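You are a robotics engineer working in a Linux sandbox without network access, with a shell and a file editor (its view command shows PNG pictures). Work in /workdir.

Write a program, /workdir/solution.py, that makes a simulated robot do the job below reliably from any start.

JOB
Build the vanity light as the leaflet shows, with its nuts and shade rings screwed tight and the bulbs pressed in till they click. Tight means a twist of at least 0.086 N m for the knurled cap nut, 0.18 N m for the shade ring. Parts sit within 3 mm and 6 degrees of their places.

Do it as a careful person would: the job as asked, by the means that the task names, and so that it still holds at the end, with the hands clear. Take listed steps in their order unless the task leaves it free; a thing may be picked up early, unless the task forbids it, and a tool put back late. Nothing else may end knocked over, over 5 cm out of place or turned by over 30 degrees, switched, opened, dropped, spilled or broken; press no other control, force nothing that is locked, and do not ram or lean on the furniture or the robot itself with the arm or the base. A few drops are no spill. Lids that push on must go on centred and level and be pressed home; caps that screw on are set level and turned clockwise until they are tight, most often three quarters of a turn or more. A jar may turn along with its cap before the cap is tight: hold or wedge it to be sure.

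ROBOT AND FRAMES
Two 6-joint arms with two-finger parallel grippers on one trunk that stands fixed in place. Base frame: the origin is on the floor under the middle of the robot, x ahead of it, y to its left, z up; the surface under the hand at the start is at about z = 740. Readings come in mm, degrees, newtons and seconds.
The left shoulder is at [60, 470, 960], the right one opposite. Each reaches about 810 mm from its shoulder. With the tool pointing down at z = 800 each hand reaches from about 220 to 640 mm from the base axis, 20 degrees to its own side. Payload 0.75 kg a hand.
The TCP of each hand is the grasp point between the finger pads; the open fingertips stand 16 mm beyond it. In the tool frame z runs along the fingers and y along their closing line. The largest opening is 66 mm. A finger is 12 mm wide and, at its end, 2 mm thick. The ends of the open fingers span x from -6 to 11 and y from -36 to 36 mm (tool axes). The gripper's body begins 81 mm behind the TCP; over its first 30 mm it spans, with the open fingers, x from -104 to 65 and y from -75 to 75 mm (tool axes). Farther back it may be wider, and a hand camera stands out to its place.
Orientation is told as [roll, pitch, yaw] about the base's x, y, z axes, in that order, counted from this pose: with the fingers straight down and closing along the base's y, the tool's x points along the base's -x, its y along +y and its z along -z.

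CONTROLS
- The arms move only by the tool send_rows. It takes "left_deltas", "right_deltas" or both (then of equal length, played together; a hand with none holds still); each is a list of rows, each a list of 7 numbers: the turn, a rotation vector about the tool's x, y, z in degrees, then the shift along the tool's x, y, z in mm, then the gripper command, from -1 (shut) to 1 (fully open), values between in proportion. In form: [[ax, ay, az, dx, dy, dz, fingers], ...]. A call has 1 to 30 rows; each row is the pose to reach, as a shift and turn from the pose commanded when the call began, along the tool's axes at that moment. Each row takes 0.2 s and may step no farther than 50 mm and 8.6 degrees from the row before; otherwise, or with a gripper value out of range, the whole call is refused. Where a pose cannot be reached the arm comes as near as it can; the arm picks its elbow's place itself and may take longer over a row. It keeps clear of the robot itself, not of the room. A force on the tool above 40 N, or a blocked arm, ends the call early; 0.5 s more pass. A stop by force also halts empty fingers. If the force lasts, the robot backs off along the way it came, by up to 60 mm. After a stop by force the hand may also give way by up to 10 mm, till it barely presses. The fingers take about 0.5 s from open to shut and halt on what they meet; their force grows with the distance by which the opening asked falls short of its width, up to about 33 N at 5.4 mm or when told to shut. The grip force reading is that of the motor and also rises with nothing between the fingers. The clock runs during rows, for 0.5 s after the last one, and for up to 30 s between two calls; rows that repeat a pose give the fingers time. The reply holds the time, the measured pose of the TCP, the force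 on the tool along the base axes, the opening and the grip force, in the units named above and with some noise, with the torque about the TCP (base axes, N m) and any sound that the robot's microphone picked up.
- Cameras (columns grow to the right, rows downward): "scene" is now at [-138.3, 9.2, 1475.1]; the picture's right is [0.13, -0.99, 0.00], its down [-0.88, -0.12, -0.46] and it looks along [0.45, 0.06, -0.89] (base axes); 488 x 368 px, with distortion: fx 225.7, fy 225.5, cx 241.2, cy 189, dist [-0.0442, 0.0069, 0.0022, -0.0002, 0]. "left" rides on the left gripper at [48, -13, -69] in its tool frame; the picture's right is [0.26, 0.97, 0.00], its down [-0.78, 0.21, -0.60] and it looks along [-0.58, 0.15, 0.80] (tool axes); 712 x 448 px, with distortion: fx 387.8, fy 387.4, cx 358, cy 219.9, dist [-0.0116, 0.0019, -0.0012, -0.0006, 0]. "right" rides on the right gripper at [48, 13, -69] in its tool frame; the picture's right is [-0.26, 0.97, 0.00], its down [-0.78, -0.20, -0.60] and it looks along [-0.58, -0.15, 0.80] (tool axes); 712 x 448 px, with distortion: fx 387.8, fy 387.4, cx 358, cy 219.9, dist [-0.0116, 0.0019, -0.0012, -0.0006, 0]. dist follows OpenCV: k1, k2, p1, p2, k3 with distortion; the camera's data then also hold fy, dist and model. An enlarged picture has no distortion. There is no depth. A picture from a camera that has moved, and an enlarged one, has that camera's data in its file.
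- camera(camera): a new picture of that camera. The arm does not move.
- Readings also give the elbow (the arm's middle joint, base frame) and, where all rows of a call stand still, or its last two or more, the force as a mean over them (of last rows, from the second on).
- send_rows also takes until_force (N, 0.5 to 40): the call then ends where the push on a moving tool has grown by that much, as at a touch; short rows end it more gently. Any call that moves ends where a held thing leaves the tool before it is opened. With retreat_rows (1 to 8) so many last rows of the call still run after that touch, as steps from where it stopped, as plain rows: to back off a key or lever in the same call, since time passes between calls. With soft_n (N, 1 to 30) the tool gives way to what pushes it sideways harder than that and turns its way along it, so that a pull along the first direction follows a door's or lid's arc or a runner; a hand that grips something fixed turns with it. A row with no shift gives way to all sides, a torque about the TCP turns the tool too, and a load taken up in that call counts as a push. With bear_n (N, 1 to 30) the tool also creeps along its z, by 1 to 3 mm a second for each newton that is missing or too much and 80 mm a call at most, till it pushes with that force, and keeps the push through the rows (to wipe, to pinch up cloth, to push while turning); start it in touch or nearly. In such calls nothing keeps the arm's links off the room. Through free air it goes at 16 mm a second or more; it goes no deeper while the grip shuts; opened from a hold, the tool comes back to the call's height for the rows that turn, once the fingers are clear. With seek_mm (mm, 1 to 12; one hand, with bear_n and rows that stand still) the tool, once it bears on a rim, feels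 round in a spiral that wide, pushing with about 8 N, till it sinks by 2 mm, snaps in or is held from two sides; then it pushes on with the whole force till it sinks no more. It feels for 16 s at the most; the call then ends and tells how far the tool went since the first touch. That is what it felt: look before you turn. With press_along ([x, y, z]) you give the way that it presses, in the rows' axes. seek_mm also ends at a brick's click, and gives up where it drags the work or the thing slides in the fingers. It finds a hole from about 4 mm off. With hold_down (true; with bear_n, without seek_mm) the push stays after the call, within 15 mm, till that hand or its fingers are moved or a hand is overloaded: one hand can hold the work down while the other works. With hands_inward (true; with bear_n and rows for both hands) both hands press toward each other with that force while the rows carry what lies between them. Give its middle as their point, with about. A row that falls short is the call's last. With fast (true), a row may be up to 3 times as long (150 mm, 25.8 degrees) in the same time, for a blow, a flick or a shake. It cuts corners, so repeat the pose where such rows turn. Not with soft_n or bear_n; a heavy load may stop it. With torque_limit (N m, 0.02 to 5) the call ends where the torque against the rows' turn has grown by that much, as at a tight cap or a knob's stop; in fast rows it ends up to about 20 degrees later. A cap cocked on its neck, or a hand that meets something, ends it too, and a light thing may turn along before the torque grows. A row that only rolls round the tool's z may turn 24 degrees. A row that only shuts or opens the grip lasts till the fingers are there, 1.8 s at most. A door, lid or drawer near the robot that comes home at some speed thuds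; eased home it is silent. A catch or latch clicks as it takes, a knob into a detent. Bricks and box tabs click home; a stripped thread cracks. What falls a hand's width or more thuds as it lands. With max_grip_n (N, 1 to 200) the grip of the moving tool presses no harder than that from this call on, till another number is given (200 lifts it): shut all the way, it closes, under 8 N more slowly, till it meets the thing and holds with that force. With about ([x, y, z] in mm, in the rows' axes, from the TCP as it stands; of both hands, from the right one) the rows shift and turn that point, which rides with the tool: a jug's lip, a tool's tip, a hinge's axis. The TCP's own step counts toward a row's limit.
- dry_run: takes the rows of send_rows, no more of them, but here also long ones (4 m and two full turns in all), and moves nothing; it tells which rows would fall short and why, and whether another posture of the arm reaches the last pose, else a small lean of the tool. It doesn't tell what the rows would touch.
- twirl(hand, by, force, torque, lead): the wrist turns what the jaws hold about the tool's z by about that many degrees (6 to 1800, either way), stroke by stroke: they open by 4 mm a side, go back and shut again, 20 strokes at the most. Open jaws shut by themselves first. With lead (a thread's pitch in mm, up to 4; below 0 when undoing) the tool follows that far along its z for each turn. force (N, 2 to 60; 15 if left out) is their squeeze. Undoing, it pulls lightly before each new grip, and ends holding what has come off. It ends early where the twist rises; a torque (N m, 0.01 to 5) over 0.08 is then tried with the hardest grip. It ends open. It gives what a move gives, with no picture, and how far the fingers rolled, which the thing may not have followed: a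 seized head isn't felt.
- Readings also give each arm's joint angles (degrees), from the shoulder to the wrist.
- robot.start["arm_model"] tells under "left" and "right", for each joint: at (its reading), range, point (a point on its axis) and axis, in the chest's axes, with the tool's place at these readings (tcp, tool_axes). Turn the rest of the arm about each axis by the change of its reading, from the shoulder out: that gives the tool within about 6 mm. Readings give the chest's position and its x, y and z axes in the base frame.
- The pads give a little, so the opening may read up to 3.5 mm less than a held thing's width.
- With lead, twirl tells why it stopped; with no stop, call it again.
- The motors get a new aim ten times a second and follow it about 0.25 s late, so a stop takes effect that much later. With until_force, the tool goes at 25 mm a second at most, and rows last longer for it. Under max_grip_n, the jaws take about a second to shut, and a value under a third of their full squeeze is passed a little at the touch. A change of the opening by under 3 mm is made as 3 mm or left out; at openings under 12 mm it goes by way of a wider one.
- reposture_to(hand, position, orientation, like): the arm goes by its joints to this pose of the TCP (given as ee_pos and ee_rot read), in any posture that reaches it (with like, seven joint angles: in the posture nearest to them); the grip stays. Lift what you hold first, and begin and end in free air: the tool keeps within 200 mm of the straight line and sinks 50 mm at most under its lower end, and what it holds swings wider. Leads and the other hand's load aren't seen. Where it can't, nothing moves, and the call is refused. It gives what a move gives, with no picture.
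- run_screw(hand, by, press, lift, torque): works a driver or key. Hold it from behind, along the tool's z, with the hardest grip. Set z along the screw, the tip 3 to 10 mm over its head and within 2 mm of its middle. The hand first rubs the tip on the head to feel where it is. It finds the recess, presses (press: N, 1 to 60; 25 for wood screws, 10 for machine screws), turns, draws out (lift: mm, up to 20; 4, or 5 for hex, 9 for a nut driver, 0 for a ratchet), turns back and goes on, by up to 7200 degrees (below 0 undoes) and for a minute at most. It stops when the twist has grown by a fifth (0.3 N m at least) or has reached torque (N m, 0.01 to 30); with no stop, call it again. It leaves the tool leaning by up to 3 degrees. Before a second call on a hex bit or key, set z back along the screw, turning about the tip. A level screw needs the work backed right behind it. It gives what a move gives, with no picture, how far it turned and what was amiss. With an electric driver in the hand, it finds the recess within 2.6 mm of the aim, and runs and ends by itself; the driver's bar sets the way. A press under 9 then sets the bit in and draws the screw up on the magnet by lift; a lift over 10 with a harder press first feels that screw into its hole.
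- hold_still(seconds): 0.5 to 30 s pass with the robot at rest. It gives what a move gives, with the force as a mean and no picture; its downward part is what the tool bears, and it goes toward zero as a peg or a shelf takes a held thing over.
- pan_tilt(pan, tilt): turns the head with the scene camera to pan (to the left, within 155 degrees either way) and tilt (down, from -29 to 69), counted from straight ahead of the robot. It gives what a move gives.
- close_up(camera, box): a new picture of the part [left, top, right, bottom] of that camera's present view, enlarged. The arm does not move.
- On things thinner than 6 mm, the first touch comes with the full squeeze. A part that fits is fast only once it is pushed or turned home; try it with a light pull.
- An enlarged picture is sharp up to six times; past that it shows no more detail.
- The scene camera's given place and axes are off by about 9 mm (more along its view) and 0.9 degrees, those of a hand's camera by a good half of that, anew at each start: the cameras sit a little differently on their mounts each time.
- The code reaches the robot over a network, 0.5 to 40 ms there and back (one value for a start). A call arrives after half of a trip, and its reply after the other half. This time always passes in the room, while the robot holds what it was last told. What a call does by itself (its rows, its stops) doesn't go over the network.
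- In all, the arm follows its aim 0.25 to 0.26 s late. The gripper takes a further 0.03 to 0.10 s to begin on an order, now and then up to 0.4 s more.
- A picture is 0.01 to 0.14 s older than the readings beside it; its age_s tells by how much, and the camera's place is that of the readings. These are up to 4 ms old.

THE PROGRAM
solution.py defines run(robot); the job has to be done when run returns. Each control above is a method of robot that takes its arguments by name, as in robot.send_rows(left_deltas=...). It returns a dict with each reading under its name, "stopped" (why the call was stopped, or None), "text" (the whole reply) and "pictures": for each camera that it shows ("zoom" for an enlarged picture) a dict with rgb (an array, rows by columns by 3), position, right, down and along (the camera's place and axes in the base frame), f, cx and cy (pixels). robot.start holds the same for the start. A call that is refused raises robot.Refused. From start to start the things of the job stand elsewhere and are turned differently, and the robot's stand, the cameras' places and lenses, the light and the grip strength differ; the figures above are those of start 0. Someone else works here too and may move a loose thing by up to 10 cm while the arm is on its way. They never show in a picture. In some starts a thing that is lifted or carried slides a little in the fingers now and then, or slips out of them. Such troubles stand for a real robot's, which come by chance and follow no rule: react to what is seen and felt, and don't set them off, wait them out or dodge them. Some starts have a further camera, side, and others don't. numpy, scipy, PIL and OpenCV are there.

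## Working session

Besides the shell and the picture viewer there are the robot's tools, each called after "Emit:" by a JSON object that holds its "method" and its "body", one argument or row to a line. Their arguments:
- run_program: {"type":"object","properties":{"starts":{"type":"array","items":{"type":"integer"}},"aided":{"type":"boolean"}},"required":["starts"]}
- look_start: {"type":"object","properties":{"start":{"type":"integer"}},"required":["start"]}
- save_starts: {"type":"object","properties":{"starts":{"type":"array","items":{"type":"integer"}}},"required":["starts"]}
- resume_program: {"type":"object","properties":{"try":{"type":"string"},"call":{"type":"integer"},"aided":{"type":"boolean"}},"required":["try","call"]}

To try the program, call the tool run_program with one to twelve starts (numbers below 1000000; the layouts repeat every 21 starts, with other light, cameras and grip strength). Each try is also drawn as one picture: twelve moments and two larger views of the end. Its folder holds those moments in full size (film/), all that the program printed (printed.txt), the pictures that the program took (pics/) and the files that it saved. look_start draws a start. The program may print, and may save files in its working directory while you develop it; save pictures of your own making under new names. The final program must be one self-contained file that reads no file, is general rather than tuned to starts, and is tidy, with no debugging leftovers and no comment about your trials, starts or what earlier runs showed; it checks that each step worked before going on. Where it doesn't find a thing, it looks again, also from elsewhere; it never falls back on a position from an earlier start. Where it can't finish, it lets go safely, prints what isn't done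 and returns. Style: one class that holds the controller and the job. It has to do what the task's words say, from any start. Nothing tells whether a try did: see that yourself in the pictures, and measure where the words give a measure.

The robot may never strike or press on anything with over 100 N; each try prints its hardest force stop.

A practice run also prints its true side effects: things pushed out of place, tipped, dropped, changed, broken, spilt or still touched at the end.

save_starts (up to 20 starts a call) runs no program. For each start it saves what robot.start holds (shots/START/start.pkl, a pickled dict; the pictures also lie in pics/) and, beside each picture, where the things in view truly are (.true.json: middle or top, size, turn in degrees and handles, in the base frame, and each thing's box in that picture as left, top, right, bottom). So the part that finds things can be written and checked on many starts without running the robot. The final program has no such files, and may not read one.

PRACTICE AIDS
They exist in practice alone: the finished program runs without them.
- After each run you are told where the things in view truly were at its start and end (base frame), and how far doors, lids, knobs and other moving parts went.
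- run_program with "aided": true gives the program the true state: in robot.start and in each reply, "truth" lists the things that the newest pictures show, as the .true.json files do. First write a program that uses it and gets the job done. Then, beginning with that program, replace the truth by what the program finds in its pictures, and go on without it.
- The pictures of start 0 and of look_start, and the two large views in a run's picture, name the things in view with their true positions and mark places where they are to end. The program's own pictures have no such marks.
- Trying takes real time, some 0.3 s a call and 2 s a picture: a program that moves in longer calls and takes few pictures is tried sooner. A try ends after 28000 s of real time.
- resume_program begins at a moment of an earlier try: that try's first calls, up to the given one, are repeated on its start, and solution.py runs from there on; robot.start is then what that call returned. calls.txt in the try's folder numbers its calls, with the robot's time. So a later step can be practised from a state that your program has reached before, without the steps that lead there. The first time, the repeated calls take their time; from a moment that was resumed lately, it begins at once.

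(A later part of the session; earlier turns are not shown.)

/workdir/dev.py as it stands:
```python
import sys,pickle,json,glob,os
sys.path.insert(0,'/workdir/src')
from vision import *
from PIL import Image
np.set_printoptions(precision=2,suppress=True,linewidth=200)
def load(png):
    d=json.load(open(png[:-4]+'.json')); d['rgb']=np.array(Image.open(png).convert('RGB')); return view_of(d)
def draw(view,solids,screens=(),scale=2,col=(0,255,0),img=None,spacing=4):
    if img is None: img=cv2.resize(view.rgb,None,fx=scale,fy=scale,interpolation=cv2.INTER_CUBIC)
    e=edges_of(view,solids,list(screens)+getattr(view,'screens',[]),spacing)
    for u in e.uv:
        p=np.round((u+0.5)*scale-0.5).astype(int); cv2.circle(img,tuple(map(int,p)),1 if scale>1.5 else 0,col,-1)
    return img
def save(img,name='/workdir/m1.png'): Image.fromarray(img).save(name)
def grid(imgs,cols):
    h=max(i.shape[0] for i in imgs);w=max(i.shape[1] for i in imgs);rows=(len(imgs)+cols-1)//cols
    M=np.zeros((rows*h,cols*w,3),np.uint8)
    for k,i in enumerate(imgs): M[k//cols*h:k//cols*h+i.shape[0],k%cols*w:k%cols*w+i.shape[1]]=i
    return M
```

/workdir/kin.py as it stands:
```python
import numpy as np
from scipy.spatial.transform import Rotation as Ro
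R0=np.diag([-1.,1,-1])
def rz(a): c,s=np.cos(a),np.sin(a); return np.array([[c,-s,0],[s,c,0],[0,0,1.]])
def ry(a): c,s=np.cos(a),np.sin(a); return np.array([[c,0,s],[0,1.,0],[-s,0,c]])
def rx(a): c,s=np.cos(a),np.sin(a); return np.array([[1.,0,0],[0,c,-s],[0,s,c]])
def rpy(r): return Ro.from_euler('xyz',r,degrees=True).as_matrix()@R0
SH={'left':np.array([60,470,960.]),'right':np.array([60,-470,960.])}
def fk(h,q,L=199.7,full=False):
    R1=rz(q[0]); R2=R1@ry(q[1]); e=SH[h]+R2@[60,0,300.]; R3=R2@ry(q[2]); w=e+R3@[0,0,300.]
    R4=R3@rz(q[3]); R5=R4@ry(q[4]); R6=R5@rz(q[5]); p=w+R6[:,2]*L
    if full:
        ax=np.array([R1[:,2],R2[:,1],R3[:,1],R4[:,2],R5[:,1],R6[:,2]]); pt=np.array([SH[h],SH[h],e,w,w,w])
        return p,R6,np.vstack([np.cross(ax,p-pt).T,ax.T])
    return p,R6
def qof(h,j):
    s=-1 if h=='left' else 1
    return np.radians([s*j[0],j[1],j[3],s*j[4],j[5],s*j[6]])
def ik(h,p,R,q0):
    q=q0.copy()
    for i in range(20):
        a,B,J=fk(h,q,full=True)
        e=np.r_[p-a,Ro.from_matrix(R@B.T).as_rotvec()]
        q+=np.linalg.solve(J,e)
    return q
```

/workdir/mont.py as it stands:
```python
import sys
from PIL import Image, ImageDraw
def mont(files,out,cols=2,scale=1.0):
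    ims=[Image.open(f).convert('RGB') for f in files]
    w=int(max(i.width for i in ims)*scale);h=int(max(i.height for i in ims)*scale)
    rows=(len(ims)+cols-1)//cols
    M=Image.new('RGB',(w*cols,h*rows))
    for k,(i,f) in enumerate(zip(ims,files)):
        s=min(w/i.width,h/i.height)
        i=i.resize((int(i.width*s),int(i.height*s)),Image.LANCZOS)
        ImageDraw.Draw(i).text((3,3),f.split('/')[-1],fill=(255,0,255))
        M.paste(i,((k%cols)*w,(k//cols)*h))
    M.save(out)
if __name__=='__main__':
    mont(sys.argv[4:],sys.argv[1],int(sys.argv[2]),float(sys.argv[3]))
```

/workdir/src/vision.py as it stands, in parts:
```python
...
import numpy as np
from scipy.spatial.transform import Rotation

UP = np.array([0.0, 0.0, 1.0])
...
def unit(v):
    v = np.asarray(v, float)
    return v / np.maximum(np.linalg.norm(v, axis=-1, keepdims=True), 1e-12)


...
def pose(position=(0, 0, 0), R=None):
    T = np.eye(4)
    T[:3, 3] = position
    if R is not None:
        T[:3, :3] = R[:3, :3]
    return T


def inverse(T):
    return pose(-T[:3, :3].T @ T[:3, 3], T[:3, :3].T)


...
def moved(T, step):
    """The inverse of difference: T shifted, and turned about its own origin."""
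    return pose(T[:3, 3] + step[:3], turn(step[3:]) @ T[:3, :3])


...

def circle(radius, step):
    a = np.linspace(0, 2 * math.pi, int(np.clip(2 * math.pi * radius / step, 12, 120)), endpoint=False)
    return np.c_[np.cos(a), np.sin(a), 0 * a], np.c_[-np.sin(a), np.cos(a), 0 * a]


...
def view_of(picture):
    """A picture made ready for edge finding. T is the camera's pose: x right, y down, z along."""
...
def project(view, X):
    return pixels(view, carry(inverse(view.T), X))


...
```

Emit:
{"method": "run_program", "body": {
  "starts": [0,7,10,1,3,5,13,18],
  "aided": true
}}

```text
start 0: the program ran to its end; ended at 40 s after 62 calls; force stops 0; side effects: none; picture: runs/006_start0/film.png
truly, at the start (base frame, mm): lamp cover bar middle [327.0, 150.0, 760.0], turned -90.0 degrees; socket cup middle [367.0, -339.0, 755.0], turned -167.0 degrees; shade gasket middle [573.0, 355.0, 759.0], turned 90.0 degrees; frosted dish shade middle [327.0, 523.0, 766.0], turned 80.0 degrees; socket cup middle [335.0, -161.0, 758.0], turned -98.0 degrees; shade gasket middle [573.0, 275.0, 759.0], turned 90.0 degrees; frosted dish shade middle [558.0, 509.0, 766.0], turned 7.0 degrees; socket cup middle [420.0, -140.0, 758.0], turned 90.0 degrees; shade gasket middle [573.0, 195.0, 759.0], turned 90.0 degrees; frosted dish shade middle [609.0, -197.0, 766.0], turned -52.0 degrees; knurled cap nut middle [420.0, -220.0, 759.0], turned 90.0 degrees; knurled cap nut middle [262.0, -262.0, 749.0], turned -82.0 degrees; shade ring middle [581.0, 116.0, 759.0], turned -70.0 degrees; push-in bulb middle [528.0, 709.0, 759.0], turned 59.0 degrees; shade ring middle [560.0, 13.0, 759.0], turned -124.0 degrees; push-in bulb middle [408.0, 699.0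, 759.0], turned 35.0 degrees
truly, at the end (base frame, mm): lamp cover bar middle [327.0, 150.0, 760.0], turned -90.0 degrees; socket cup middle [367.0, -339.0, 755.0], turned -167.0 degrees; shade gasket middle [573.0, 355.0, 759.0], turned 90.0 degrees; frosted dish shade middle [327.0, 523.0, 766.0], turned 80.0 degrees; socket cup middle [335.0, -161.0, 758.0], turned -98.0 degrees; shade gasket middle [573.0, 275.0, 759.0], turned 90.0 degrees; frosted dish shade middle [558.0, 509.0, 766.0], turned 7.0 degrees; socket cup middle [420.0, -140.0, 758.0], turned 90.0 degrees; shade gasket middle [573.0, 195.0, 759.0], turned 90.0 degrees; frosted dish shade middle [609.0, -197.0, 766.0], turned -52.0 degrees; knurled cap nut middle [420.0, -220.0, 759.0], turned 90.0 degrees; knurled cap nut middle [262.0, -262.0, 749.0], turned -82.0 degrees; shade ring middle [581.0, 116.0, 759.0], turned -70.0 degrees; push-in bulb middle [528.0, 709.0, 759.0], turned 59.0 degrees; shade ring middle [560.0, 13.0, 759.0], turned -124.0 degrees; push-in bulb middle [408.0, 699.0, 759.0], turned 35.0 degrees

start 7: the program crashed; ended at 0 s after 1 calls; force stops 0; side effects: none; picture: runs/006_start7/film.png
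truly, at the start (base frame, mm): lamp cover bar middle [327.0, 50.0, 760.0], turned -90.0 degrees; socket cup middle [330.0, -230.0, 758.0], turned 90.0 degrees; shade gasket middle [573.0, 255.0, 759.0], turned 90.0 degrees; frosted dish shade middle [370.0, 375.0, 766.0], turned 90.0 degrees; socket cup middle [340.0, -387.0, 758.0], turned 79.0 degrees; shade gasket middle [573.0, 175.0, 759.0], turned 90.0 degrees; frosted dish shade middle [540.0, 375.0, 766.0], turned 90.0 degrees; socket cup middle [420.0, -240.0, 758.0], turned 90.0 degrees; shade gasket middle [573.0, 95.0, 759.0], turned 90.0 degrees; frosted dish shade middle [562.0, -340.0, 766.0], turned -88.0 degrees; knurled cap nut middle [411.0, -304.0, 759.0], turned -1.0 degrees; shade ring middle [545.0, -214.0, 759.0], turned 45.0 degrees; push-in bulb middle [272.0, 482.0, 763.0], turned -178.0 degrees; shade ring middle [584.0, -98.0, 759.0], turned 59.0 degrees; push-in bulb middle [696.0, 399.0, 759.0], turned -172.0 degrees; shade ring middle [642.0, -176.0, 755.0], turned -97.0 degrees
truly, at the end (base frame, mm): lamp cover bar middle [327.0, 50.0, 760.0], turned -90.0 degrees; socket cup middle [330.0, -230.0, 758.0], turned 90.0 degrees; shade gasket middle [573.0, 255.0, 759.0], turned 90.0 degrees; frosted dish shade middle [370.0, 375.0, 766.0], turned 90.0 degrees; socket cup middle [340.0, -387.0, 758.0], turned 79.0 degrees; shade gasket middle [573.0, 175.0, 759.0], turned 90.0 degrees; frosted dish shade middle [540.0, 375.0, 766.0], turned 90.0 degrees; socket cup middle [420.0, -240.0, 758.0], turned 90.0 degrees; shade gasket middle [573.0, 95.0, 759.0], turned 90.0 degrees; frosted dish shade middle [562.0, -340.0, 766.0], turned -88.0 degrees; knurled cap nut middle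 [411.0, -304.0, 759.0], turned -1.0 degrees; shade ring middle [545.0, -214.0, 759.0], turned 45.0 degrees; push-in bulb middle [272.0, 482.0, 763.0], turned -178.0 degrees; shade ring middle [584.0, -98.0, 759.0], turned 59.0 degrees; push-in bulb middle [696.0, 399.0, 759.0], turned -172.0 degrees; shade ring middle [642.0, -176.0, 755.0], turned -97.0 degrees
Traceback (most recent call last):
  File "solution.py", line 36, in run
    call('pan_tilt',pan=15,tilt=50)
    ~~~~^^^^^^^^^^^^^^^^^^^^^^^^^^^
  File "solution.py", line 9, in call
    r=getattr(robot,n)(**k)
Refused: no such method

start 10: the program crashed; ended at 0 s after 1 calls; force stops 0; side effects: none; picture: runs/006_start10/film.png
truly, at the start (base frame, mm): lamp cover bar middle [327.0, 250.0, 760.0], turned -90.0 degrees; socket cup middle [506.0, -91.0, 758.0], turned 38.0 degrees; shade gasket middle [573.0, 455.0, 759.0], turned 90.0 degrees; frosted dish shade middle [314.0, 754.0, 762.0], turned 47.0 degrees; socket cup middle [347.0, -142.0, 758.0], turned 74.0 degrees; shade gasket middle [573.0, 375.0, 759.0], turned 90.0 degrees; frosted dish shade middle [540.0, 575.0, 766.0], turned 90.0 degrees; socket cup middle [420.0, -40.0, 758.0], turned 90.0 degrees; shade gasket middle [573.0, 295.0, 759.0], turned 90.0 degrees; frosted dish shade middle [629.0, -87.0, 765.0], turned -172.0 degrees; knurled cap nut middle [436.0, -103.0, 759.0], turned 146.0 degrees; knurled cap nut middle [431.0, -311.0, 750.0], turned -120.0 degrees; shade ring middle [572.0, 109.0, 759.0], turned 91.0 degrees; push-in bulb middle [269.0, 514.0, 763.0], turned -58.0 degrees; shade ring middle [633.0, 174.0, 757.0], turned 4.0 degrees; push-in bulb middle [696.0, 576.0, 759.0], turned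 106.0 degrees
truly, at the end (base frame, mm): lamp cover bar middle [327.0, 250.0, 760.0], turned -90.0 degrees; socket cup middle [506.0, -91.0, 758.0], turned 38.0 degrees; shade gasket middle [573.0, 455.0, 759.0], turned 90.0 degrees; frosted dish shade middle [314.0, 754.0, 762.0], turned 47.0 degrees; socket cup middle [347.0, -142.0, 758.0], turned 74.0 degrees; shade gasket middle [573.0, 375.0, 759.0], turned 90.0 degrees; frosted dish shade middle [540.0, 575.0, 766.0], turned 90.0 degrees; socket cup middle [420.0, -40.0, 758.0], turned 90.0 degrees; shade gasket middle [573.0, 295.0, 759.0], turned 90.0 degrees; frosted dish shade middle [629.0, -87.0, 765.0], turned -172.0 degrees; knurled cap nut middle [436.0, -103.0, 759.0], turned 146.0 degrees; knurled cap nut middle [431.0, -311.0, 750.0], turned -120.0 degrees; shade ring middle [572.0, 109.0, 759.0], turned 91.0 degrees; push-in bulb middle [269.0, 514.0, 763.0], turned -58.0 degrees; shade ring middle [633.0, 174.0, 757.0], turned 4.0 degrees; push-in bulb middle [696.0, 576.0, 759.0], turned 106.0 degrees
Traceback (most recent call last):
  File "solution.py", line 36, in run
    call('pan_tilt',pan=15,tilt=50)
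    ~~~~^^^^^^^^^^^^^^^^^^^^^^^^^^^
  File "solution.py", line 9, in call
    r=getattr(robot,n)(**k)
Refused: no such method

start 1: the program ran to its end; ended at 85 s after 114 calls; force stops 0; side effects: none; picture: runs/006_start1/film.png
truly, at the start (base frame, mm): lamp cover bar middle [317.0, 131.0, 760.0], turned 97.0 degrees; socket cup middle [277.0, -142.0, 756.0], turned 46.0 degrees; shade gasket middle [573.0, 355.0, 759.0], turned 90.0 degrees; frosted dish shade middle [370.0, 475.0, 766.0], turned 90.0 degrees; socket cup middle [335.0, -279.0, 758.0], turned -61.0 degrees; shade gasket middle [573.0, 275.0, 759.0], turned 90.0 degrees; frosted dish shade middle [540.0, 475.0, 766.0], turned 90.0 degrees; socket cup middle [442.0, -138.0, 758.0], turned 3.0 degrees; shade gasket middle [573.0, 195.0, 759.0], turned 90.0 degrees; frosted dish shade middle [563.0, -179.0, 766.0], turned 90.0 degrees; knurled cap nut middle [438.0, -202.0, 759.0], turned -164.0 degrees; knurled cap nut middle [376.0, -393.0, 750.0], turned 64.0 degrees; shade ring middle [588.0, 87.0, 759.0], turned -100.0 degrees; push-in bulb middle [449.0, 687.0, 759.0], turned -31.0 degrees; shade ring middle [573.0, 25.0, 759.0], turned 90.0 degrees; push-in bulb middle [565.0, 744.0, 759.0], turned 90.0 degrees
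truly, at the end (base frame, mm): lamp cover bar middle [317.0, 131.0, 760.0], turned 97.0 degrees; socket cup middle [277.0, -142.0, 756.0], turned 46.0 degrees; shade gasket middle [573.0, 355.0, 759.0], turned 90.0 degrees; frosted dish shade middle [370.0, 475.0, 766.0], turned 90.0 degrees; socket cup middle [335.0, -279.0, 758.0], turned -61.0 degrees; shade gasket middle [573.0, 275.0, 759.0], turned 90.0 degrees; frosted dish shade middle [540.0, 475.0, 766.0], turned 90.0 degrees; socket cup middle [442.0, -138.0, 758.0], turned 3.0 degrees; shade gasket middle [573.0, 195.0, 759.0], turned 90.0 degrees; frosted dish shade middle [563.0, -179.0, 766.0], turned 90.0 degrees; knurled cap nut middle [438.0, -202.0, 759.0], turned -164.0 degrees; knurled cap nut middle [376.0, -393.0, 750.0], turned 64.0 degrees; shade ring middle [588.0, 87.0, 759.0], turned -100.0 degrees; push-in bulb middle [449.0, 687.0, 759.0], turned -31.0 degrees; shade ring middle [573.0, 25.0, 759.0], turned 90.0 degrees; push-in bulb middle [565.0, 744.0, 759.0], turned 90.0 degrees

start 3: the program ran to its end; ended at 82 s after 114 calls; force stops 0; side effects: none; picture: runs/006_start3/film.png
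truly, at the start (base frame, mm): lamp cover bar middle [355.0, 103.0, 760.0], turned -93.0 degrees; socket cup middle [351.0, -173.0, 758.0], turned 36.0 degrees; shade gasket middle [623.0, 305.0, 759.0], turned 90.0 degrees; frosted dish shade middle [420.0, 425.0, 766.0], turned 90.0 degrees; socket cup middle [344.0, -296.0, 758.0], turned -10.0 degrees; shade gasket middle [623.0, 225.0, 759.0], turned 90.0 degrees; frosted dish shade middle [579.0, 440.0, 766.0], turned -15.0 degrees; socket cup middle [470.0, -190.0, 758.0], turned 90.0 degrees; shade gasket middle [623.0, 145.0, 759.0], turned 90.0 degrees; frosted dish shade middle [595.0, -235.0, 766.0], turned 90.0 degrees; knurled cap nut middle [486.0, -249.0, 759.0], turned -134.0 degrees; knurled cap nut middle [412.0, -239.0, 759.0], turned 126.0 degrees; shade ring middle [586.0, -131.0, 759.0], turned 116.0 degrees; push-in bulb middle [447.0, 618.0, 759.0], turned -52.0 degrees; shade ring middle [673.0, -129.0, 759.0], turned -139.0 degrees; push-in bulb middle [634.0, 559.0, 768.0], turned 95.0 degrees
truly, at the end (base frame, mm): lamp cover bar middle [355.0, 103.0, 760.0], turned -93.0 degrees; socket cup middle [351.0, -173.0, 758.0], turned 36.0 degrees; shade gasket middle [623.0, 305.0, 759.0], turned 90.0 degrees; frosted dish shade middle [420.0, 425.0, 766.0], turned 90.0 degrees; socket cup middle [344.0, -296.0, 758.0], turned -10.0 degrees; shade gasket middle [623.0, 225.0, 759.0], turned 90.0 degrees; frosted dish shade middle [579.0, 440.0, 766.0], turned -15.0 degrees; socket cup middle [470.0, -190.0, 758.0], turned 90.0 degrees; shade gasket middle [623.0, 145.0, 759.0], turned 90.0 degrees; frosted dish shade middle [595.0, -235.0, 766.0], turned 90.0 degrees; knurled cap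 nut middle [412.0, -239.0, 759.0], turned 126.0 degrees; shade ring middle [586.0, -131.0, 759.0], turned 116.0 degrees; push-in bulb middle [447.0, 618.0, 759.0], turned -52.0 degrees; shade ring middle [673.0, -129.0, 759.0], turned -139.0 degrees; push-in bulb middle [634.0, 559.0, 768.0], turned 95.0 degrees; shade ring middle [572.0, -347.0, 759.0], turned -138.0 degrees

start 5: the program ran to its end; ended at 80 s after 114 calls; force stops 0; side effects: none; picture: runs/006_start5/film.png
truly, at the start (base frame, mm): lamp cover bar middle [327.0, 50.0, 760.0], turned -90.0 degrees; socket cup middle [344.0, -206.0, 758.0], turned -76.0 degrees; shade gasket middle [573.0, 255.0, 759.0], turned 90.0 degrees; frosted dish shade middle [370.0, 375.0, 766.0], turned 90.0 degrees; socket cup middle [356.0, -387.0, 758.0], turned -162.0 degrees; shade gasket middle [573.0, 175.0, 759.0], turned 90.0 degrees; frosted dish shade middle [559.0, 383.0, 766.0], turned 161.0 degrees; socket cup middle [424.0, -265.0, 758.0], turned -113.0 degrees; shade gasket middle [573.0, 95.0, 759.0], turned 90.0 degrees; frosted dish shade middle [562.0, -307.0, 766.0], turned 28.0 degrees; knurled cap nut middle [420.0, -320.0, 759.0], turned 90.0 degrees; knurled cap nut middle [276.0, -386.0, 750.0], turned 142.0 degrees; shade ring middle [548.0, -157.0, 759.0], turned 80.0 degrees; push-in bulb middle [342.0, 574.0, 759.0], turned -162.0 degrees; shade ring middle [611.0, -47.0, 759.0], turned 128.0 degrees; shade ring middle [621.0, -163.0, 759.0], turned -129.0 degrees
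truly, at the end (base frame, mm): lamp cover bar middle [327.0, 50.0, 760.0], turned -90.0 degrees; socket cup middle [344.0, -206.0, 758.0], turned -76.0 degrees; shade gasket middle [573.0, 255.0, 759.0], turned 90.0 degrees; frosted dish shade middle [370.0, 375.0, 766.0], turned 90.0 degrees; socket cup middle [356.0, -387.0, 758.0], turned -162.0 degrees; shade gasket middle [573.0, 175.0, 759.0], turned 90.0 degrees; frosted dish shade middle [559.0, 383.0, 766.0], turned 161.0 degrees; socket cup middle [424.0, -265.0, 758.0], turned -113.0 degrees; shade gasket middle [573.0, 95.0, 759.0], turned 90.0 degrees; frosted dish shade middle [562.0, -307.0, 766.0], turned 28.0 degrees; knurled cap nut middle [420.0, -320.0, 759.0], turned 90.0 degrees; knurled cap nut middle [276.0, -386.0, 750.0], turned 142.0 degrees; shade ring middle [548.0, -157.0, 759.0], turned 80.0 degrees; push-in bulb middle [342.0, 574.0, 759.0], turned -162.0 degrees; shade ring middle [611.0, -47.0, 759.0], turned 128.0 degrees; push-in bulb middle [512.0, 544.0, 763.0], turned 27.0 degrees

start 13: the program crashed; ended at 0 s after 1 calls; force stops 0; side effects: none; picture: runs/006_start13/film.png
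truly, at the start (base frame, mm): lamp cover bar middle [327.0, 250.0, 760.0], turned -90.0 degrees; socket cup middle [366.0, -201.0, 758.0], turned -97.0 degrees; shade gasket middle [573.0, 455.0, 759.0], turned 90.0 degrees; frosted dish shade middle [382.0, 572.0, 766.0], turned -21.0 degrees; socket cup middle [277.0, -122.0, 756.0], turned -145.0 degrees; shade gasket middle [573.0, 375.0, 759.0], turned 90.0 degrees; frosted dish shade middle [540.0, 575.0, 766.0], turned 90.0 degrees; socket cup middle [395.0, -50.0, 758.0], turned 101.0 degrees; shade gasket middle [573.0, 295.0, 759.0], turned 90.0 degrees; frosted dish shade middle [595.0, -125.0, 766.0], turned -165.0 degrees; knurled cap nut middle [470.0, -101.0, 759.0], turned 80.0 degrees; knurled cap nut middle [305.0, -213.0, 759.0], turned -139.0 degrees; shade ring middle [573.0, 205.0, 759.0], turned 90.0 degrees; push-in bulb middle [327.0, 716.0, 771.0], turned -18.0 degrees; shade ring middle [636.0, 117.0, 756.0], turned -80.0 degrees; push-in bulb middle [593.0, 676.0, 768.0], turned -97.0 degrees
truly, at the end (base frame, mm): lamp cover bar middle [327.0, 250.0, 760.0], turned -90.0 degrees; socket cup middle [366.0, -201.0, 758.0], turned -97.0 degrees; shade gasket middle [573.0, 455.0, 759.0], turned 90.0 degrees; frosted dish shade middle [382.0, 572.0, 766.0], turned -21.0 degrees; socket cup middle [277.0, -122.0, 756.0], turned -145.0 degrees; shade gasket middle [573.0, 375.0, 759.0], turned 90.0 degrees; frosted dish shade middle [540.0, 575.0, 766.0], turned 90.0 degrees; socket cup middle [395.0, -50.0, 758.0], turned 101.0 degrees; shade gasket middle [573.0, 295.0, 759.0], turned 90.0 degrees; frosted dish shade middle [595.0, -125.0, 766.0], turned -165.0 degrees; knurled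 cap nut middle [470.0, -101.0, 759.0], turned 80.0 degrees; knurled cap nut middle [305.0, -213.0, 759.0], turned -139.0 degrees; shade ring middle [573.0, 205.0, 759.0], turned 90.0 degrees; push-in bulb middle [327.0, 716.0, 771.0], turned -18.0 degrees; shade ring middle [636.0, 117.0, 756.0], turned -80.0 degrees; push-in bulb middle [593.0, 676.0, 768.0], turned -97.0 degrees
Traceback (most recent call last):
  File "solution.py", line 36, in run
    call('pan_tilt',pan=15,tilt=50)
    ~~~~^^^^^^^^^^^^^^^^^^^^^^^^^^^
  File "solution.py", line 9, in call
    r=getattr(robot,n)(**k)
Refused: no such method

start 18: the program ran to its end; ended at 82 s after 114 calls; force stops 0; side effects: none; picture: runs/006_start18/film.png
truly, at the start (base frame, mm): lamp cover bar middle [332.0, 110.0, 760.0], turned -85.0 degrees; socket cup middle [313.0, -313.0, 758.0], turned 78.0 degrees; shade gasket middle [573.0, 355.0, 759.0], turned 90.0 degrees; frosted dish shade middle [370.0, 475.0, 766.0], turned 90.0 degrees; socket cup middle [291.0, -225.0, 758.0], turned -32.0 degrees; shade gasket middle [573.0, 275.0, 759.0], turned 90.0 degrees; frosted dish shade middle [540.0, 475.0, 766.0], turned 90.0 degrees; socket cup middle [396.0, -215.0, 758.0], turned 135.0 degrees; shade gasket middle [573.0, 195.0, 759.0], turned 90.0 degrees; frosted dish shade middle [588.0, -259.0, 766.0], turned -159.0 degrees; knurled cap nut middle [458.0, -208.0, 759.0], turned 109.0 degrees; knurled cap nut middle [515.0, -87.0, 759.0], turned 95.0 degrees; shade ring middle [603.0, 93.0, 759.0], turned 155.0 degrees; push-in bulb middle [659.0, 412.0, 759.0], turned -74.0 degrees; shade ring middle [531.0, 76.0, 759.0], turned 99.0 degrees; push-in bulb middle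 [486.0, 716.0, 759.0], turned -91.0 degrees
truly, at the end (base frame, mm): lamp cover bar middle [332.0, 110.0, 760.0], turned -85.0 degrees; socket cup middle [313.0, -313.0, 758.0], turned 78.0 degrees; shade gasket middle [573.0, 355.0, 759.0], turned 90.0 degrees; frosted dish shade middle [370.0, 475.0, 766.0], turned 90.0 degrees; socket cup middle [291.0, -225.0, 758.0], turned -32.0 degrees; shade gasket middle [573.0, 275.0, 759.0], turned 90.0 degrees; frosted dish shade middle [540.0, 475.0, 766.0], turned 90.0 degrees; socket cup middle [396.0, -215.0, 758.0], turned 135.0 degrees; shade gasket middle [573.0, 195.0, 759.0], turned 90.0 degrees; frosted dish shade middle [588.0, -259.0, 766.0], turned -159.0 degrees; knurled cap nut middle [458.0, -208.0, 759.0], turned 109.0 degrees; knurled cap nut middle [515.0, -87.0, 759.0], turned 95.0 degrees; shade ring middle [603.0, 93.0, 759.0], turned 155.0 degrees; push-in bulb middle [659.0, 412.0, 759.0], turned -74.0 degrees; shade ring middle [531.0, 76.0, 759.0], turned 99.0 degrees; push-in bulb middle [486.0, 716.0, 759.0], turned -91.0 degrees
```

```bash
cd /workdir; ls -l --time-style=full-iso runs/006*/log.pkl
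```

```text
-rw-r--r-- 1 agent agent 29074690 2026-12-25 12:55:28.445674687 +0000 runs/006_start0/log.pkl
-rw-r--r-- 1 agent agent 52106555 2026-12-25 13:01:09.013689052 +0000 runs/006_start1/log.pkl
-rw-r--r-- 1 agent agent     2089 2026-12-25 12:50:20.453391442 +0000 runs/006_start10/log.pkl
-rw-r--r-- 1 agent agent     2089 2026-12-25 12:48:46.779100071 +0000 runs/006_start13/log.pkl
-rw-r--r-- 1 agent agent 52104942 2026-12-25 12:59:47.225685602 +0000 runs/006_start18/log.pkl
-rw-r--r-- 1 agent agent 52105063 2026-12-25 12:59:39.277685267 +0000 runs/006_start3/log.pkl
-rw-r--r-- 1 agent agent 52105370 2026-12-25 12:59:37.901685209 +0000 runs/006_start5/log.pkl
-rw-r--r-- 1 agent agent     2084 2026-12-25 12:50:24.793100406 +0000 runs/006_start7/log.pkl
```

```bash
cd /workdir
python3 - <<'E'
import pickle
for s in range(20):
    d=pickle.load(open(f'shots/{s}/start.pkl','rb')); p=d['pictures']
    print(s,d.get('head pan, tilt'),p['scene']['position'],p['scene']['along'],p['scene']['f'],p['scene']['rgb'].shape[:2],'| hand',p['left']['f'],p['left']['rgb'].shape[:2],p['left']['dist'][0], '|',p['side']['position'] if 'side' in p else '')
E
cd runs/006_start0/pics; ls *.png | tr '\n' ' '
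```

```text
0 [7.6, 62.7] [-138.3    9.2 1475.1] [ 0.4543  0.0605 -0.8888] 225.7 (368, 488) | hand 387.8 (448, 712) -0.0116 | 
1 [8.7, 58.5] [-132.8   11.3 1480.4] [ 0.5162  0.0794 -0.8528] 261.8 (368, 488) | hand 387.8 (448, 712) -0.0116 | [ 816.1  377.8 2284.4]
2 None [ 867.7  389.3 2203.9] [-0.4966 -0.2112 -0.8419] 251.7 (368, 488) | hand 387.8 (448, 712) -0.0116 | [-910.9  796.1 2204.9]
3 [8.9, 40.5] [-113.8   14.5 1507.3] [ 0.7515  0.1181 -0.6491] 213.2 (368, 488) | hand 387.8 (448, 712) -0.0116 | [ 778.7  454.3 2167.8]
4 [14.1, 50.2] [-124.6   20.7 1492. ] [ 0.6202  0.1558 -0.7688] 211.7 (368, 488) | hand 387.8 (448, 712) -0.0116 | 
5 [7.1, 47.4] [-119.8   10.8 1496.2] [ 0.6713  0.0831 -0.7365] 253.7 (368, 488) | hand 387.8 (448, 712) -0.0116 | 
6 [21.0, 52.7] [-130.2   29.4 1488.4] [ 0.566   0.2168 -0.7954] 227.5 (368, 488) | hand 387.8 (448, 712) -0.0116 | [ 833.   725.6 1878.9]
7 None [ 834.   333.6 2105.4] [-0.4599 -0.3024 -0.8349] 230.1 (368, 488) | hand 387.8 (448, 712) -0.0116 | [-400.3  600.3 2298. ]
8 None [  26.7  721.7 2256.4] [ 0.0995 -0.4907 -0.8656] 264.2 (368, 488) | hand 387.8 (448, 712) -0.0116 | [ 673.6  596.  2064.2]
9 None [ 825.9  367.5 2288.2] [-0.4374 -0.2184 -0.8723] 237.5 (368, 488) | hand 387.8 (448, 712) -0.0116 | [-308.3  819.  2288.7]
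10 None [ 759.7  640.9 1943. ] [-0.45   -0.3747 -0.8106] 224.5 (368, 488) | hand 387.8 (448, 712) -0.0116 | [-479.4  708.3 2314. ]
11 [15.9, 58.7] [-135.    20.5 1480.2] [ 0.5     0.142  -0.8543] 251.5 (368, 488) | hand 387.8 (448, 712) -0.0116 | [ 790.8  557.  2086. ]
12 None [ 888.3  344.  2179.5] [-0.4927 -0.2342 -0.8381] 249.1 (368, 488) | hand 387.8 (448, 712) -0.0116 | [-927.6  741.2 2180.8]
13 None [-361.1  764.4 2307.4] [ 0.2063 -0.4692 -0.8586] 264.5 (368, 488) | hand 387.8 (448, 712) -0.0116 | [ 692.8  348.  2307.1]
14 [18.9, 47.5] [-123.8   28.5 1496.2] [ 0.6393  0.2194 -0.737 ] 230.0 (368, 488) | hand 387.8 (448, 712) -0.0116 | 
15 [14.7, 52.9] [-127.8   20.7 1488. ] [ 0.583  0.153 -0.798] 247.0 (368, 488) | hand 387.8 (448, 712) -0.0116 | 
16 None [ 828.7  509.  1899.2] [-0.4621 -0.4244 -0.7787] 235.6 (368, 488) | hand 387.8 (448, 712) -0.0116 | [-1147.3   599.8  2063.2]
17 None [ 720.   707.7 1861.6] [-0.3671 -0.5098 -0.778 ] 229.0 (368, 488) | hand 387.8 (448, 712) -0.0116 | [  30.9  806.1 2142.7]
18 [14.1, 58.2] [-133.9   18.3 1480.8] [ 0.5107  0.1283 -0.8501] 249.1 (368, 488) | hand 387.8 (448, 712) -0.0116 | [ 552.   675.2 2121.2]
19 [9.9, 44.7] [-117.7   15.5 1500.5] [ 0.7001  0.1217 -0.7036] 225.5 (368, 488) | hand 387.8 (448, 712) -0.0116 | [ 798.   593.9 2035.5]
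000_left.png 000_right.png 000_scene.png 005_scene.png 006_zoom.png 007_zoom.png 008_zoom.png 009_zoom.png 010_zoom.png 011_zoom.png 012_zoom.png 013_zoom.png 014_zoom.png 015_zoom.png 019_left.png 020_zoom.png 022_left.png 023_zoom.png 026_left.png 027_zoom.png 029_left.png 030_zoom.png 036_right.png 037_zoom.png 039_right.png 040_zoom.png 043_right.png 044_zoom.png 046_right.png 047_zoom.png 057_left.png 058_zoom.png 060_left.png 061_zoom.png 064_left.png 065_zoom.png 068_left.png 069_zoom.png 
```

```bash
cd /workdir; cd runs/006_start0/pics; rm -f /workdir/m1.png; python3 /workdir/mont.py /workdir/m1.png 3 0.65 020_zoom.png 023_zoom.png 027_zoom.png 030_zoom.png 037_zoom.png 040_zoom.png 044_zoom.png 047_zoom.png 058_zoom.png 061_zoom.png 065_zoom.png 069_zoom.png
```

```text
(no output)
```

View /workdir/m1.png

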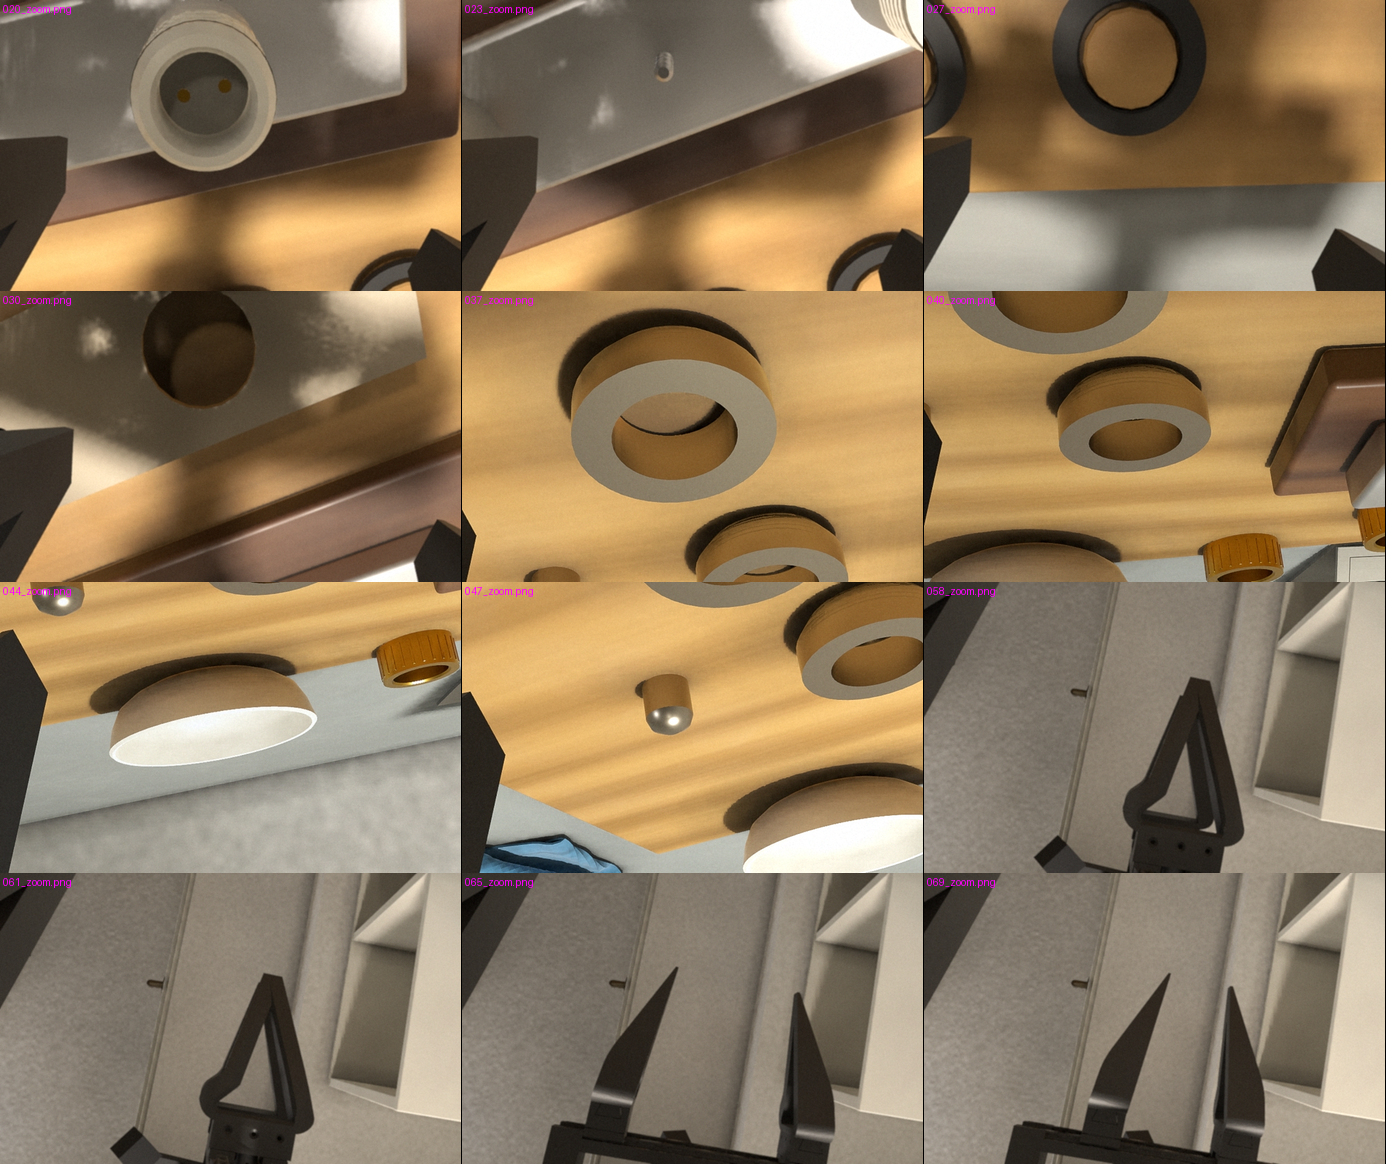

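```bash
cd /workdir; cat >> dev.py <<'E'
from kin import rpy,R0,qof,ik,fk,SH,rz,ry,rx
def pics(run):
    log,truth=pickle.load(open(f'/workdir/runs/{run}/log.pkl','rb')); out=[]; last=None
    for n,k,r,p,cmd in log:
        if 'time_s' in r: last=r
        for c,pic in p.items(): out.append(Record(cam=k.get('camera',c),zoom=c=='zoom',pic=pic,r=last,cmd=cmd))
    return out,truth
def toolpose(r,h): return pose(r[h+'_ee_pos'],rpy(r[h+'_ee_rot']))
E
cat > an3.py <<'E'
from dev import *
P,truth=pics('006_start1')
L=[p for p in P if p.cam=='left']
for p in L[-5:]:
    v=view_of(p.pic); M=inverse(toolpose(p.r,'left'))@v.T; print(p.r['left_finger_gap'],M[:3].ravel())
np.set_printoptions(precision=4)
for h in ('left','right'):
    Ms=[inverse(toolpose(p.r,h))@view_of(p.pic).T for p in P if p.cam==h]; print(np.mean(Ms,0))
ims=[]
for p in (L[-5],L[-2]):
    im=(255*(p.pic['rgb']/255.)**0.5).astype(np.uint8).copy()
    for x in range(0,712,50): cv2.line(im,(x,0),(x,6),(255,0,0)); cv2.putText(im,str(x),(x,16),0,0.35,(255,0,0))
    for y in range(0,448,50): cv2.line(im,(0,y),(6,y),(255,0,0)); cv2.putText(im,str(y),(8,y),0,0.35,(255,0,0))
    ims.append(im)
save(grid(ims,2))
E
rm m1.png; python3 an3.py
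```

```text
65.9 [  0.26  -0.77  -0.58  46.86   0.97   0.21   0.15 -13.72   0.    -0.6    0.8  -68.75]
52.9 [  0.26  -0.78  -0.58  46.75   0.97   0.21   0.15 -13.68   0.    -0.6    0.8  -68.97]
39.9 [  0.26  -0.78  -0.58  46.74   0.97   0.21   0.15 -13.7   -0.    -0.6    0.8  -69.  ]
26.0 [  0.26  -0.78  -0.58  46.71   0.97   0.21   0.15 -13.7   -0.    -0.6    0.8  -68.97]
13.0 [  0.26  -0.78  -0.58  46.72   0.97   0.21   0.15 -13.7    0.    -0.6    0.8  -69.03]
[[  0.2568  -0.7748  -0.5777  47.4257]
 [  0.9665   0.2062   0.153  -13.7775]
 [  0.0006  -0.5976   0.8018 -68.9189]
 [  0.       0.       0.       1.    ]]
[[ -0.255   -0.7758  -0.5771  47.5193]
 [  0.9669  -0.2037  -0.1534  11.8656]
 [  0.0014  -0.5971   0.8021 -69.1637]
 [  0.       0.       0.       1.    ]]
```

View /workdir/m1.png

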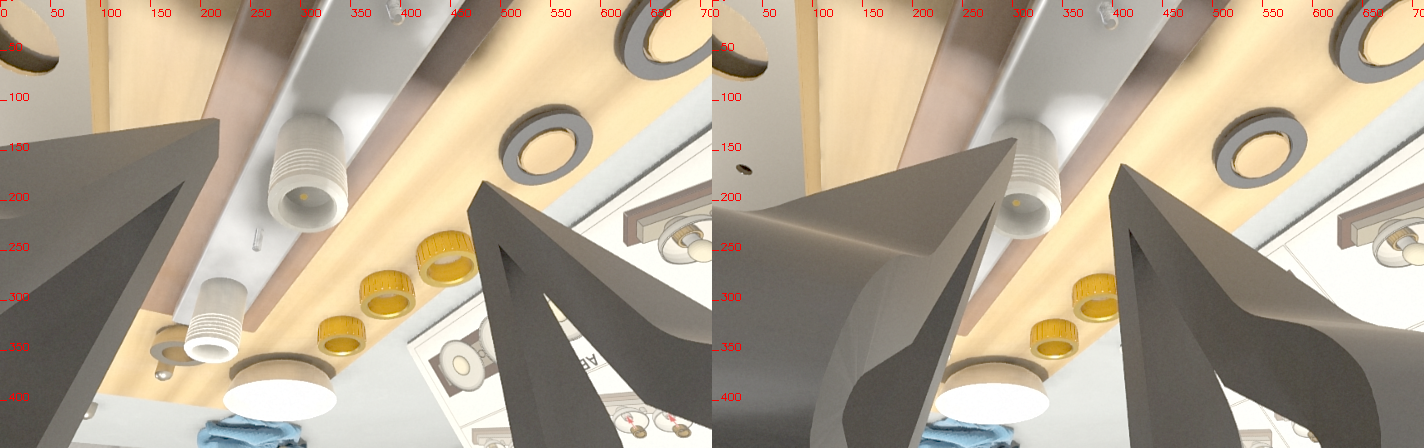

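```bash
cd /workdir; python3 - <<'E'
import re
s=open('src/vision.py').read()
s=s.replace('''from scipy.spatial.transform import Rotation
''','''from scipy.spatial import ConvexHull
from scipy.spatial.transform import Rotation
''')
s=s.replace('''def circle(radius, step):''','''def hull(corners, lines=()):
    """A convex solid; lines are the pairs of corners whose edge shows."""
    corners = np.array(corners, float)
    faces = np.unique(ConvexHull(corners).equations.round(6), axis=0)
    middle = (corners.min(0) + corners.max(0)) / 2
    return Record(kind="block", lines=corners[np.array(lines, int).reshape(-1, 2)], holes=[], normals=faces[:, :3],
                  offsets=-faces[:, 3], middle=middle, size=np.linalg.norm(corners - middle, axis=1).max())


def circle(radius, step):''')
open('src/vision.py','w').write(s)
E
cat > an4.py <<'E'
from dev import *
from scipy.optimize import least_squares
P,truth=pics('006_start1')
L=[p for p in P if p.cam=='left']
print(np.array([(inverse(toolpose(p.r,'left'))@view_of(p.pic).T)[:3,3] for p in L[:12]]).T)
NOM={}
for h,s in (('left',1),('right',-1)):
    al=unit([-48,13*s,69]); 
    al=unit([-0.5777,0.153*s,0.8018]); ri=unit(np.cross(UP,al))*-1; NOM[h]=pose([48,-13*s,-69],np.c_[ri,np.cross(al,ri),al])
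print(NOM['left'])
# dark silhouettes: for each (run,hand,gap) find outline points, fit lines
def finger(a,g,side):
    xa,xb,zt,t,sa,sb,si,so=a; Lz=45
    c=[(xa,0,zt),(xb,0,zt),(xa,t,zt),(xb,t,zt),(xa+sa*Lz,si*Lz,zt-Lz),(xb-sb*Lz,si*Lz,zt-Lz),(xa+sa*Lz,t+so*Lz,zt-Lz),(xb-sb*Lz,t+so*Lz,zt-Lz)]
    return np.array([(x,side*(g/2+y),z) for x,y,z in c])
# manual picks start1 left: (gap, side, corner or line, pixel)
v=view_of(L[-1].pic)
pts=[(65.9,-1,0,(219.5,119.5)),(65.9,-1,1,(218.5,155.5)),(65.9,1,0,(482.5,181)),(65.9,1,1,(467,210.5)),(26,-1,0,(305,138.5)),(26,1,0,(409,164.5)),(26,1,1,(397,195))]
lines=[(65.9,-1,2,6,(0,148)),(65.9,-1,2,6,(200,120.5)),(65.9,-1,1,5,(68,447)),(65.9,1,2,6,(711,307)),(65.9,1,2,6,(490,183)),(65.9,1,1,5,(508,447)),(26,-1,2,6,(55,206)),(26,-1,1,5,(203,447)),(26,1,2,6,(600,287)),(26,1,1,5,(424,447)),(65.9,-1,0,4,(0,314)),(65.9,1,0,4,(650,325)),(26,-1,0,4,(225,252)),(26,1,0,4,(525,305))]
def res(x):
    a=x[:8]; v.T=moved(NOM['left'],np.r_[x[8:11],x[11:]/100]); r=[]
    for g,s,i,u in pts: r+=list(project(v,finger(a,g,s)[i])-u)
    for g,s,i,j,u in lines:
        A,B=project(v,finger(a,g,s)[[i,j]]); t=unit(B-A); r.append(t[0]*(u[1]-A[1])-t[1]*(u[0]-A[0]))
    return np.r_[r,x[8:11]/3,x[11:]/0.6,(a[2]-16)*3,(a[0]+a[1]-5)*0.5]
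o=least_squares(res,[8,-4,16,2,.3,.3,.1,.3,0,0,0,0,0,0]); print(o.x,o.fun)
E
python3 an4.py
```

```text
[[ 48.51  47.97  48.32  46.87  47.06  47.65  47.24  48.07  46.97  47.6   47.76  48.18]
 [-13.86 -14.04 -13.75 -14.15 -13.85 -13.24 -14.55 -14.08 -13.77 -13.8  -13.51 -13.98]
 [-68.68 -68.95 -68.77 -69.49 -68.88 -69.02 -68.35 -68.92 -69.04 -69.16 -69.18 -68.76]]
[[  0.26  -0.78  -0.58  48.  ]
 [  0.97   0.21   0.15 -13.  ]
 [ -0.    -0.6    0.8  -69.  ]
 [  0.     0.     0.     1.  ]]
[ 7.38 -2.55 15.98  1.76  0.04  0.62  0.21  0.84  0.8  -5.26  1.56 -7.48 -0.74 -0.97] [ -0.71   1.15  -2.09   3.49   0.06  -3.75  -0.77  -3.17   2.45   1.14   2.11  -2.62   1.09  -0.85   5.98   0.15  11.86  -4.19   3.09   3.18  -2.68  -1.37   5.56   7.13 -17.51 -16.1   11.48  -3.66
   0.27  -1.75   0.52 -12.47  -1.23  -1.61  -0.06  -0.09]
```

```bash
cd /workdir; cat > an4.py <<'E'
from dev import *
from scipy.optimize import least_squares
P,truth=pics('006_start1')
L=[p for p in P if p.cam=='left']
ims=[]
for p in (L[-5],L[-4],L[-3],L[-2],L[-1]):
    im=(255*(p.pic['rgb']/255.)**0.5).astype(np.uint8)[90:290,150:560]
    ims.append(cv2.resize(im,None,fx=1.6,fy=1.6,interpolation=cv2.INTER_CUBIC))
im=np.array(Image.open('runs/006_start0/pics/065_zoom.png'))[120:,150:620]; ims.append(cv2.resize((255*(im/255.)**0.6).astype(np.uint8),None,fx=0.975,fy=0.975))
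save(grid(ims,2))
E
rm m1.png; python3 an4.py
```

```text
(no output)
```

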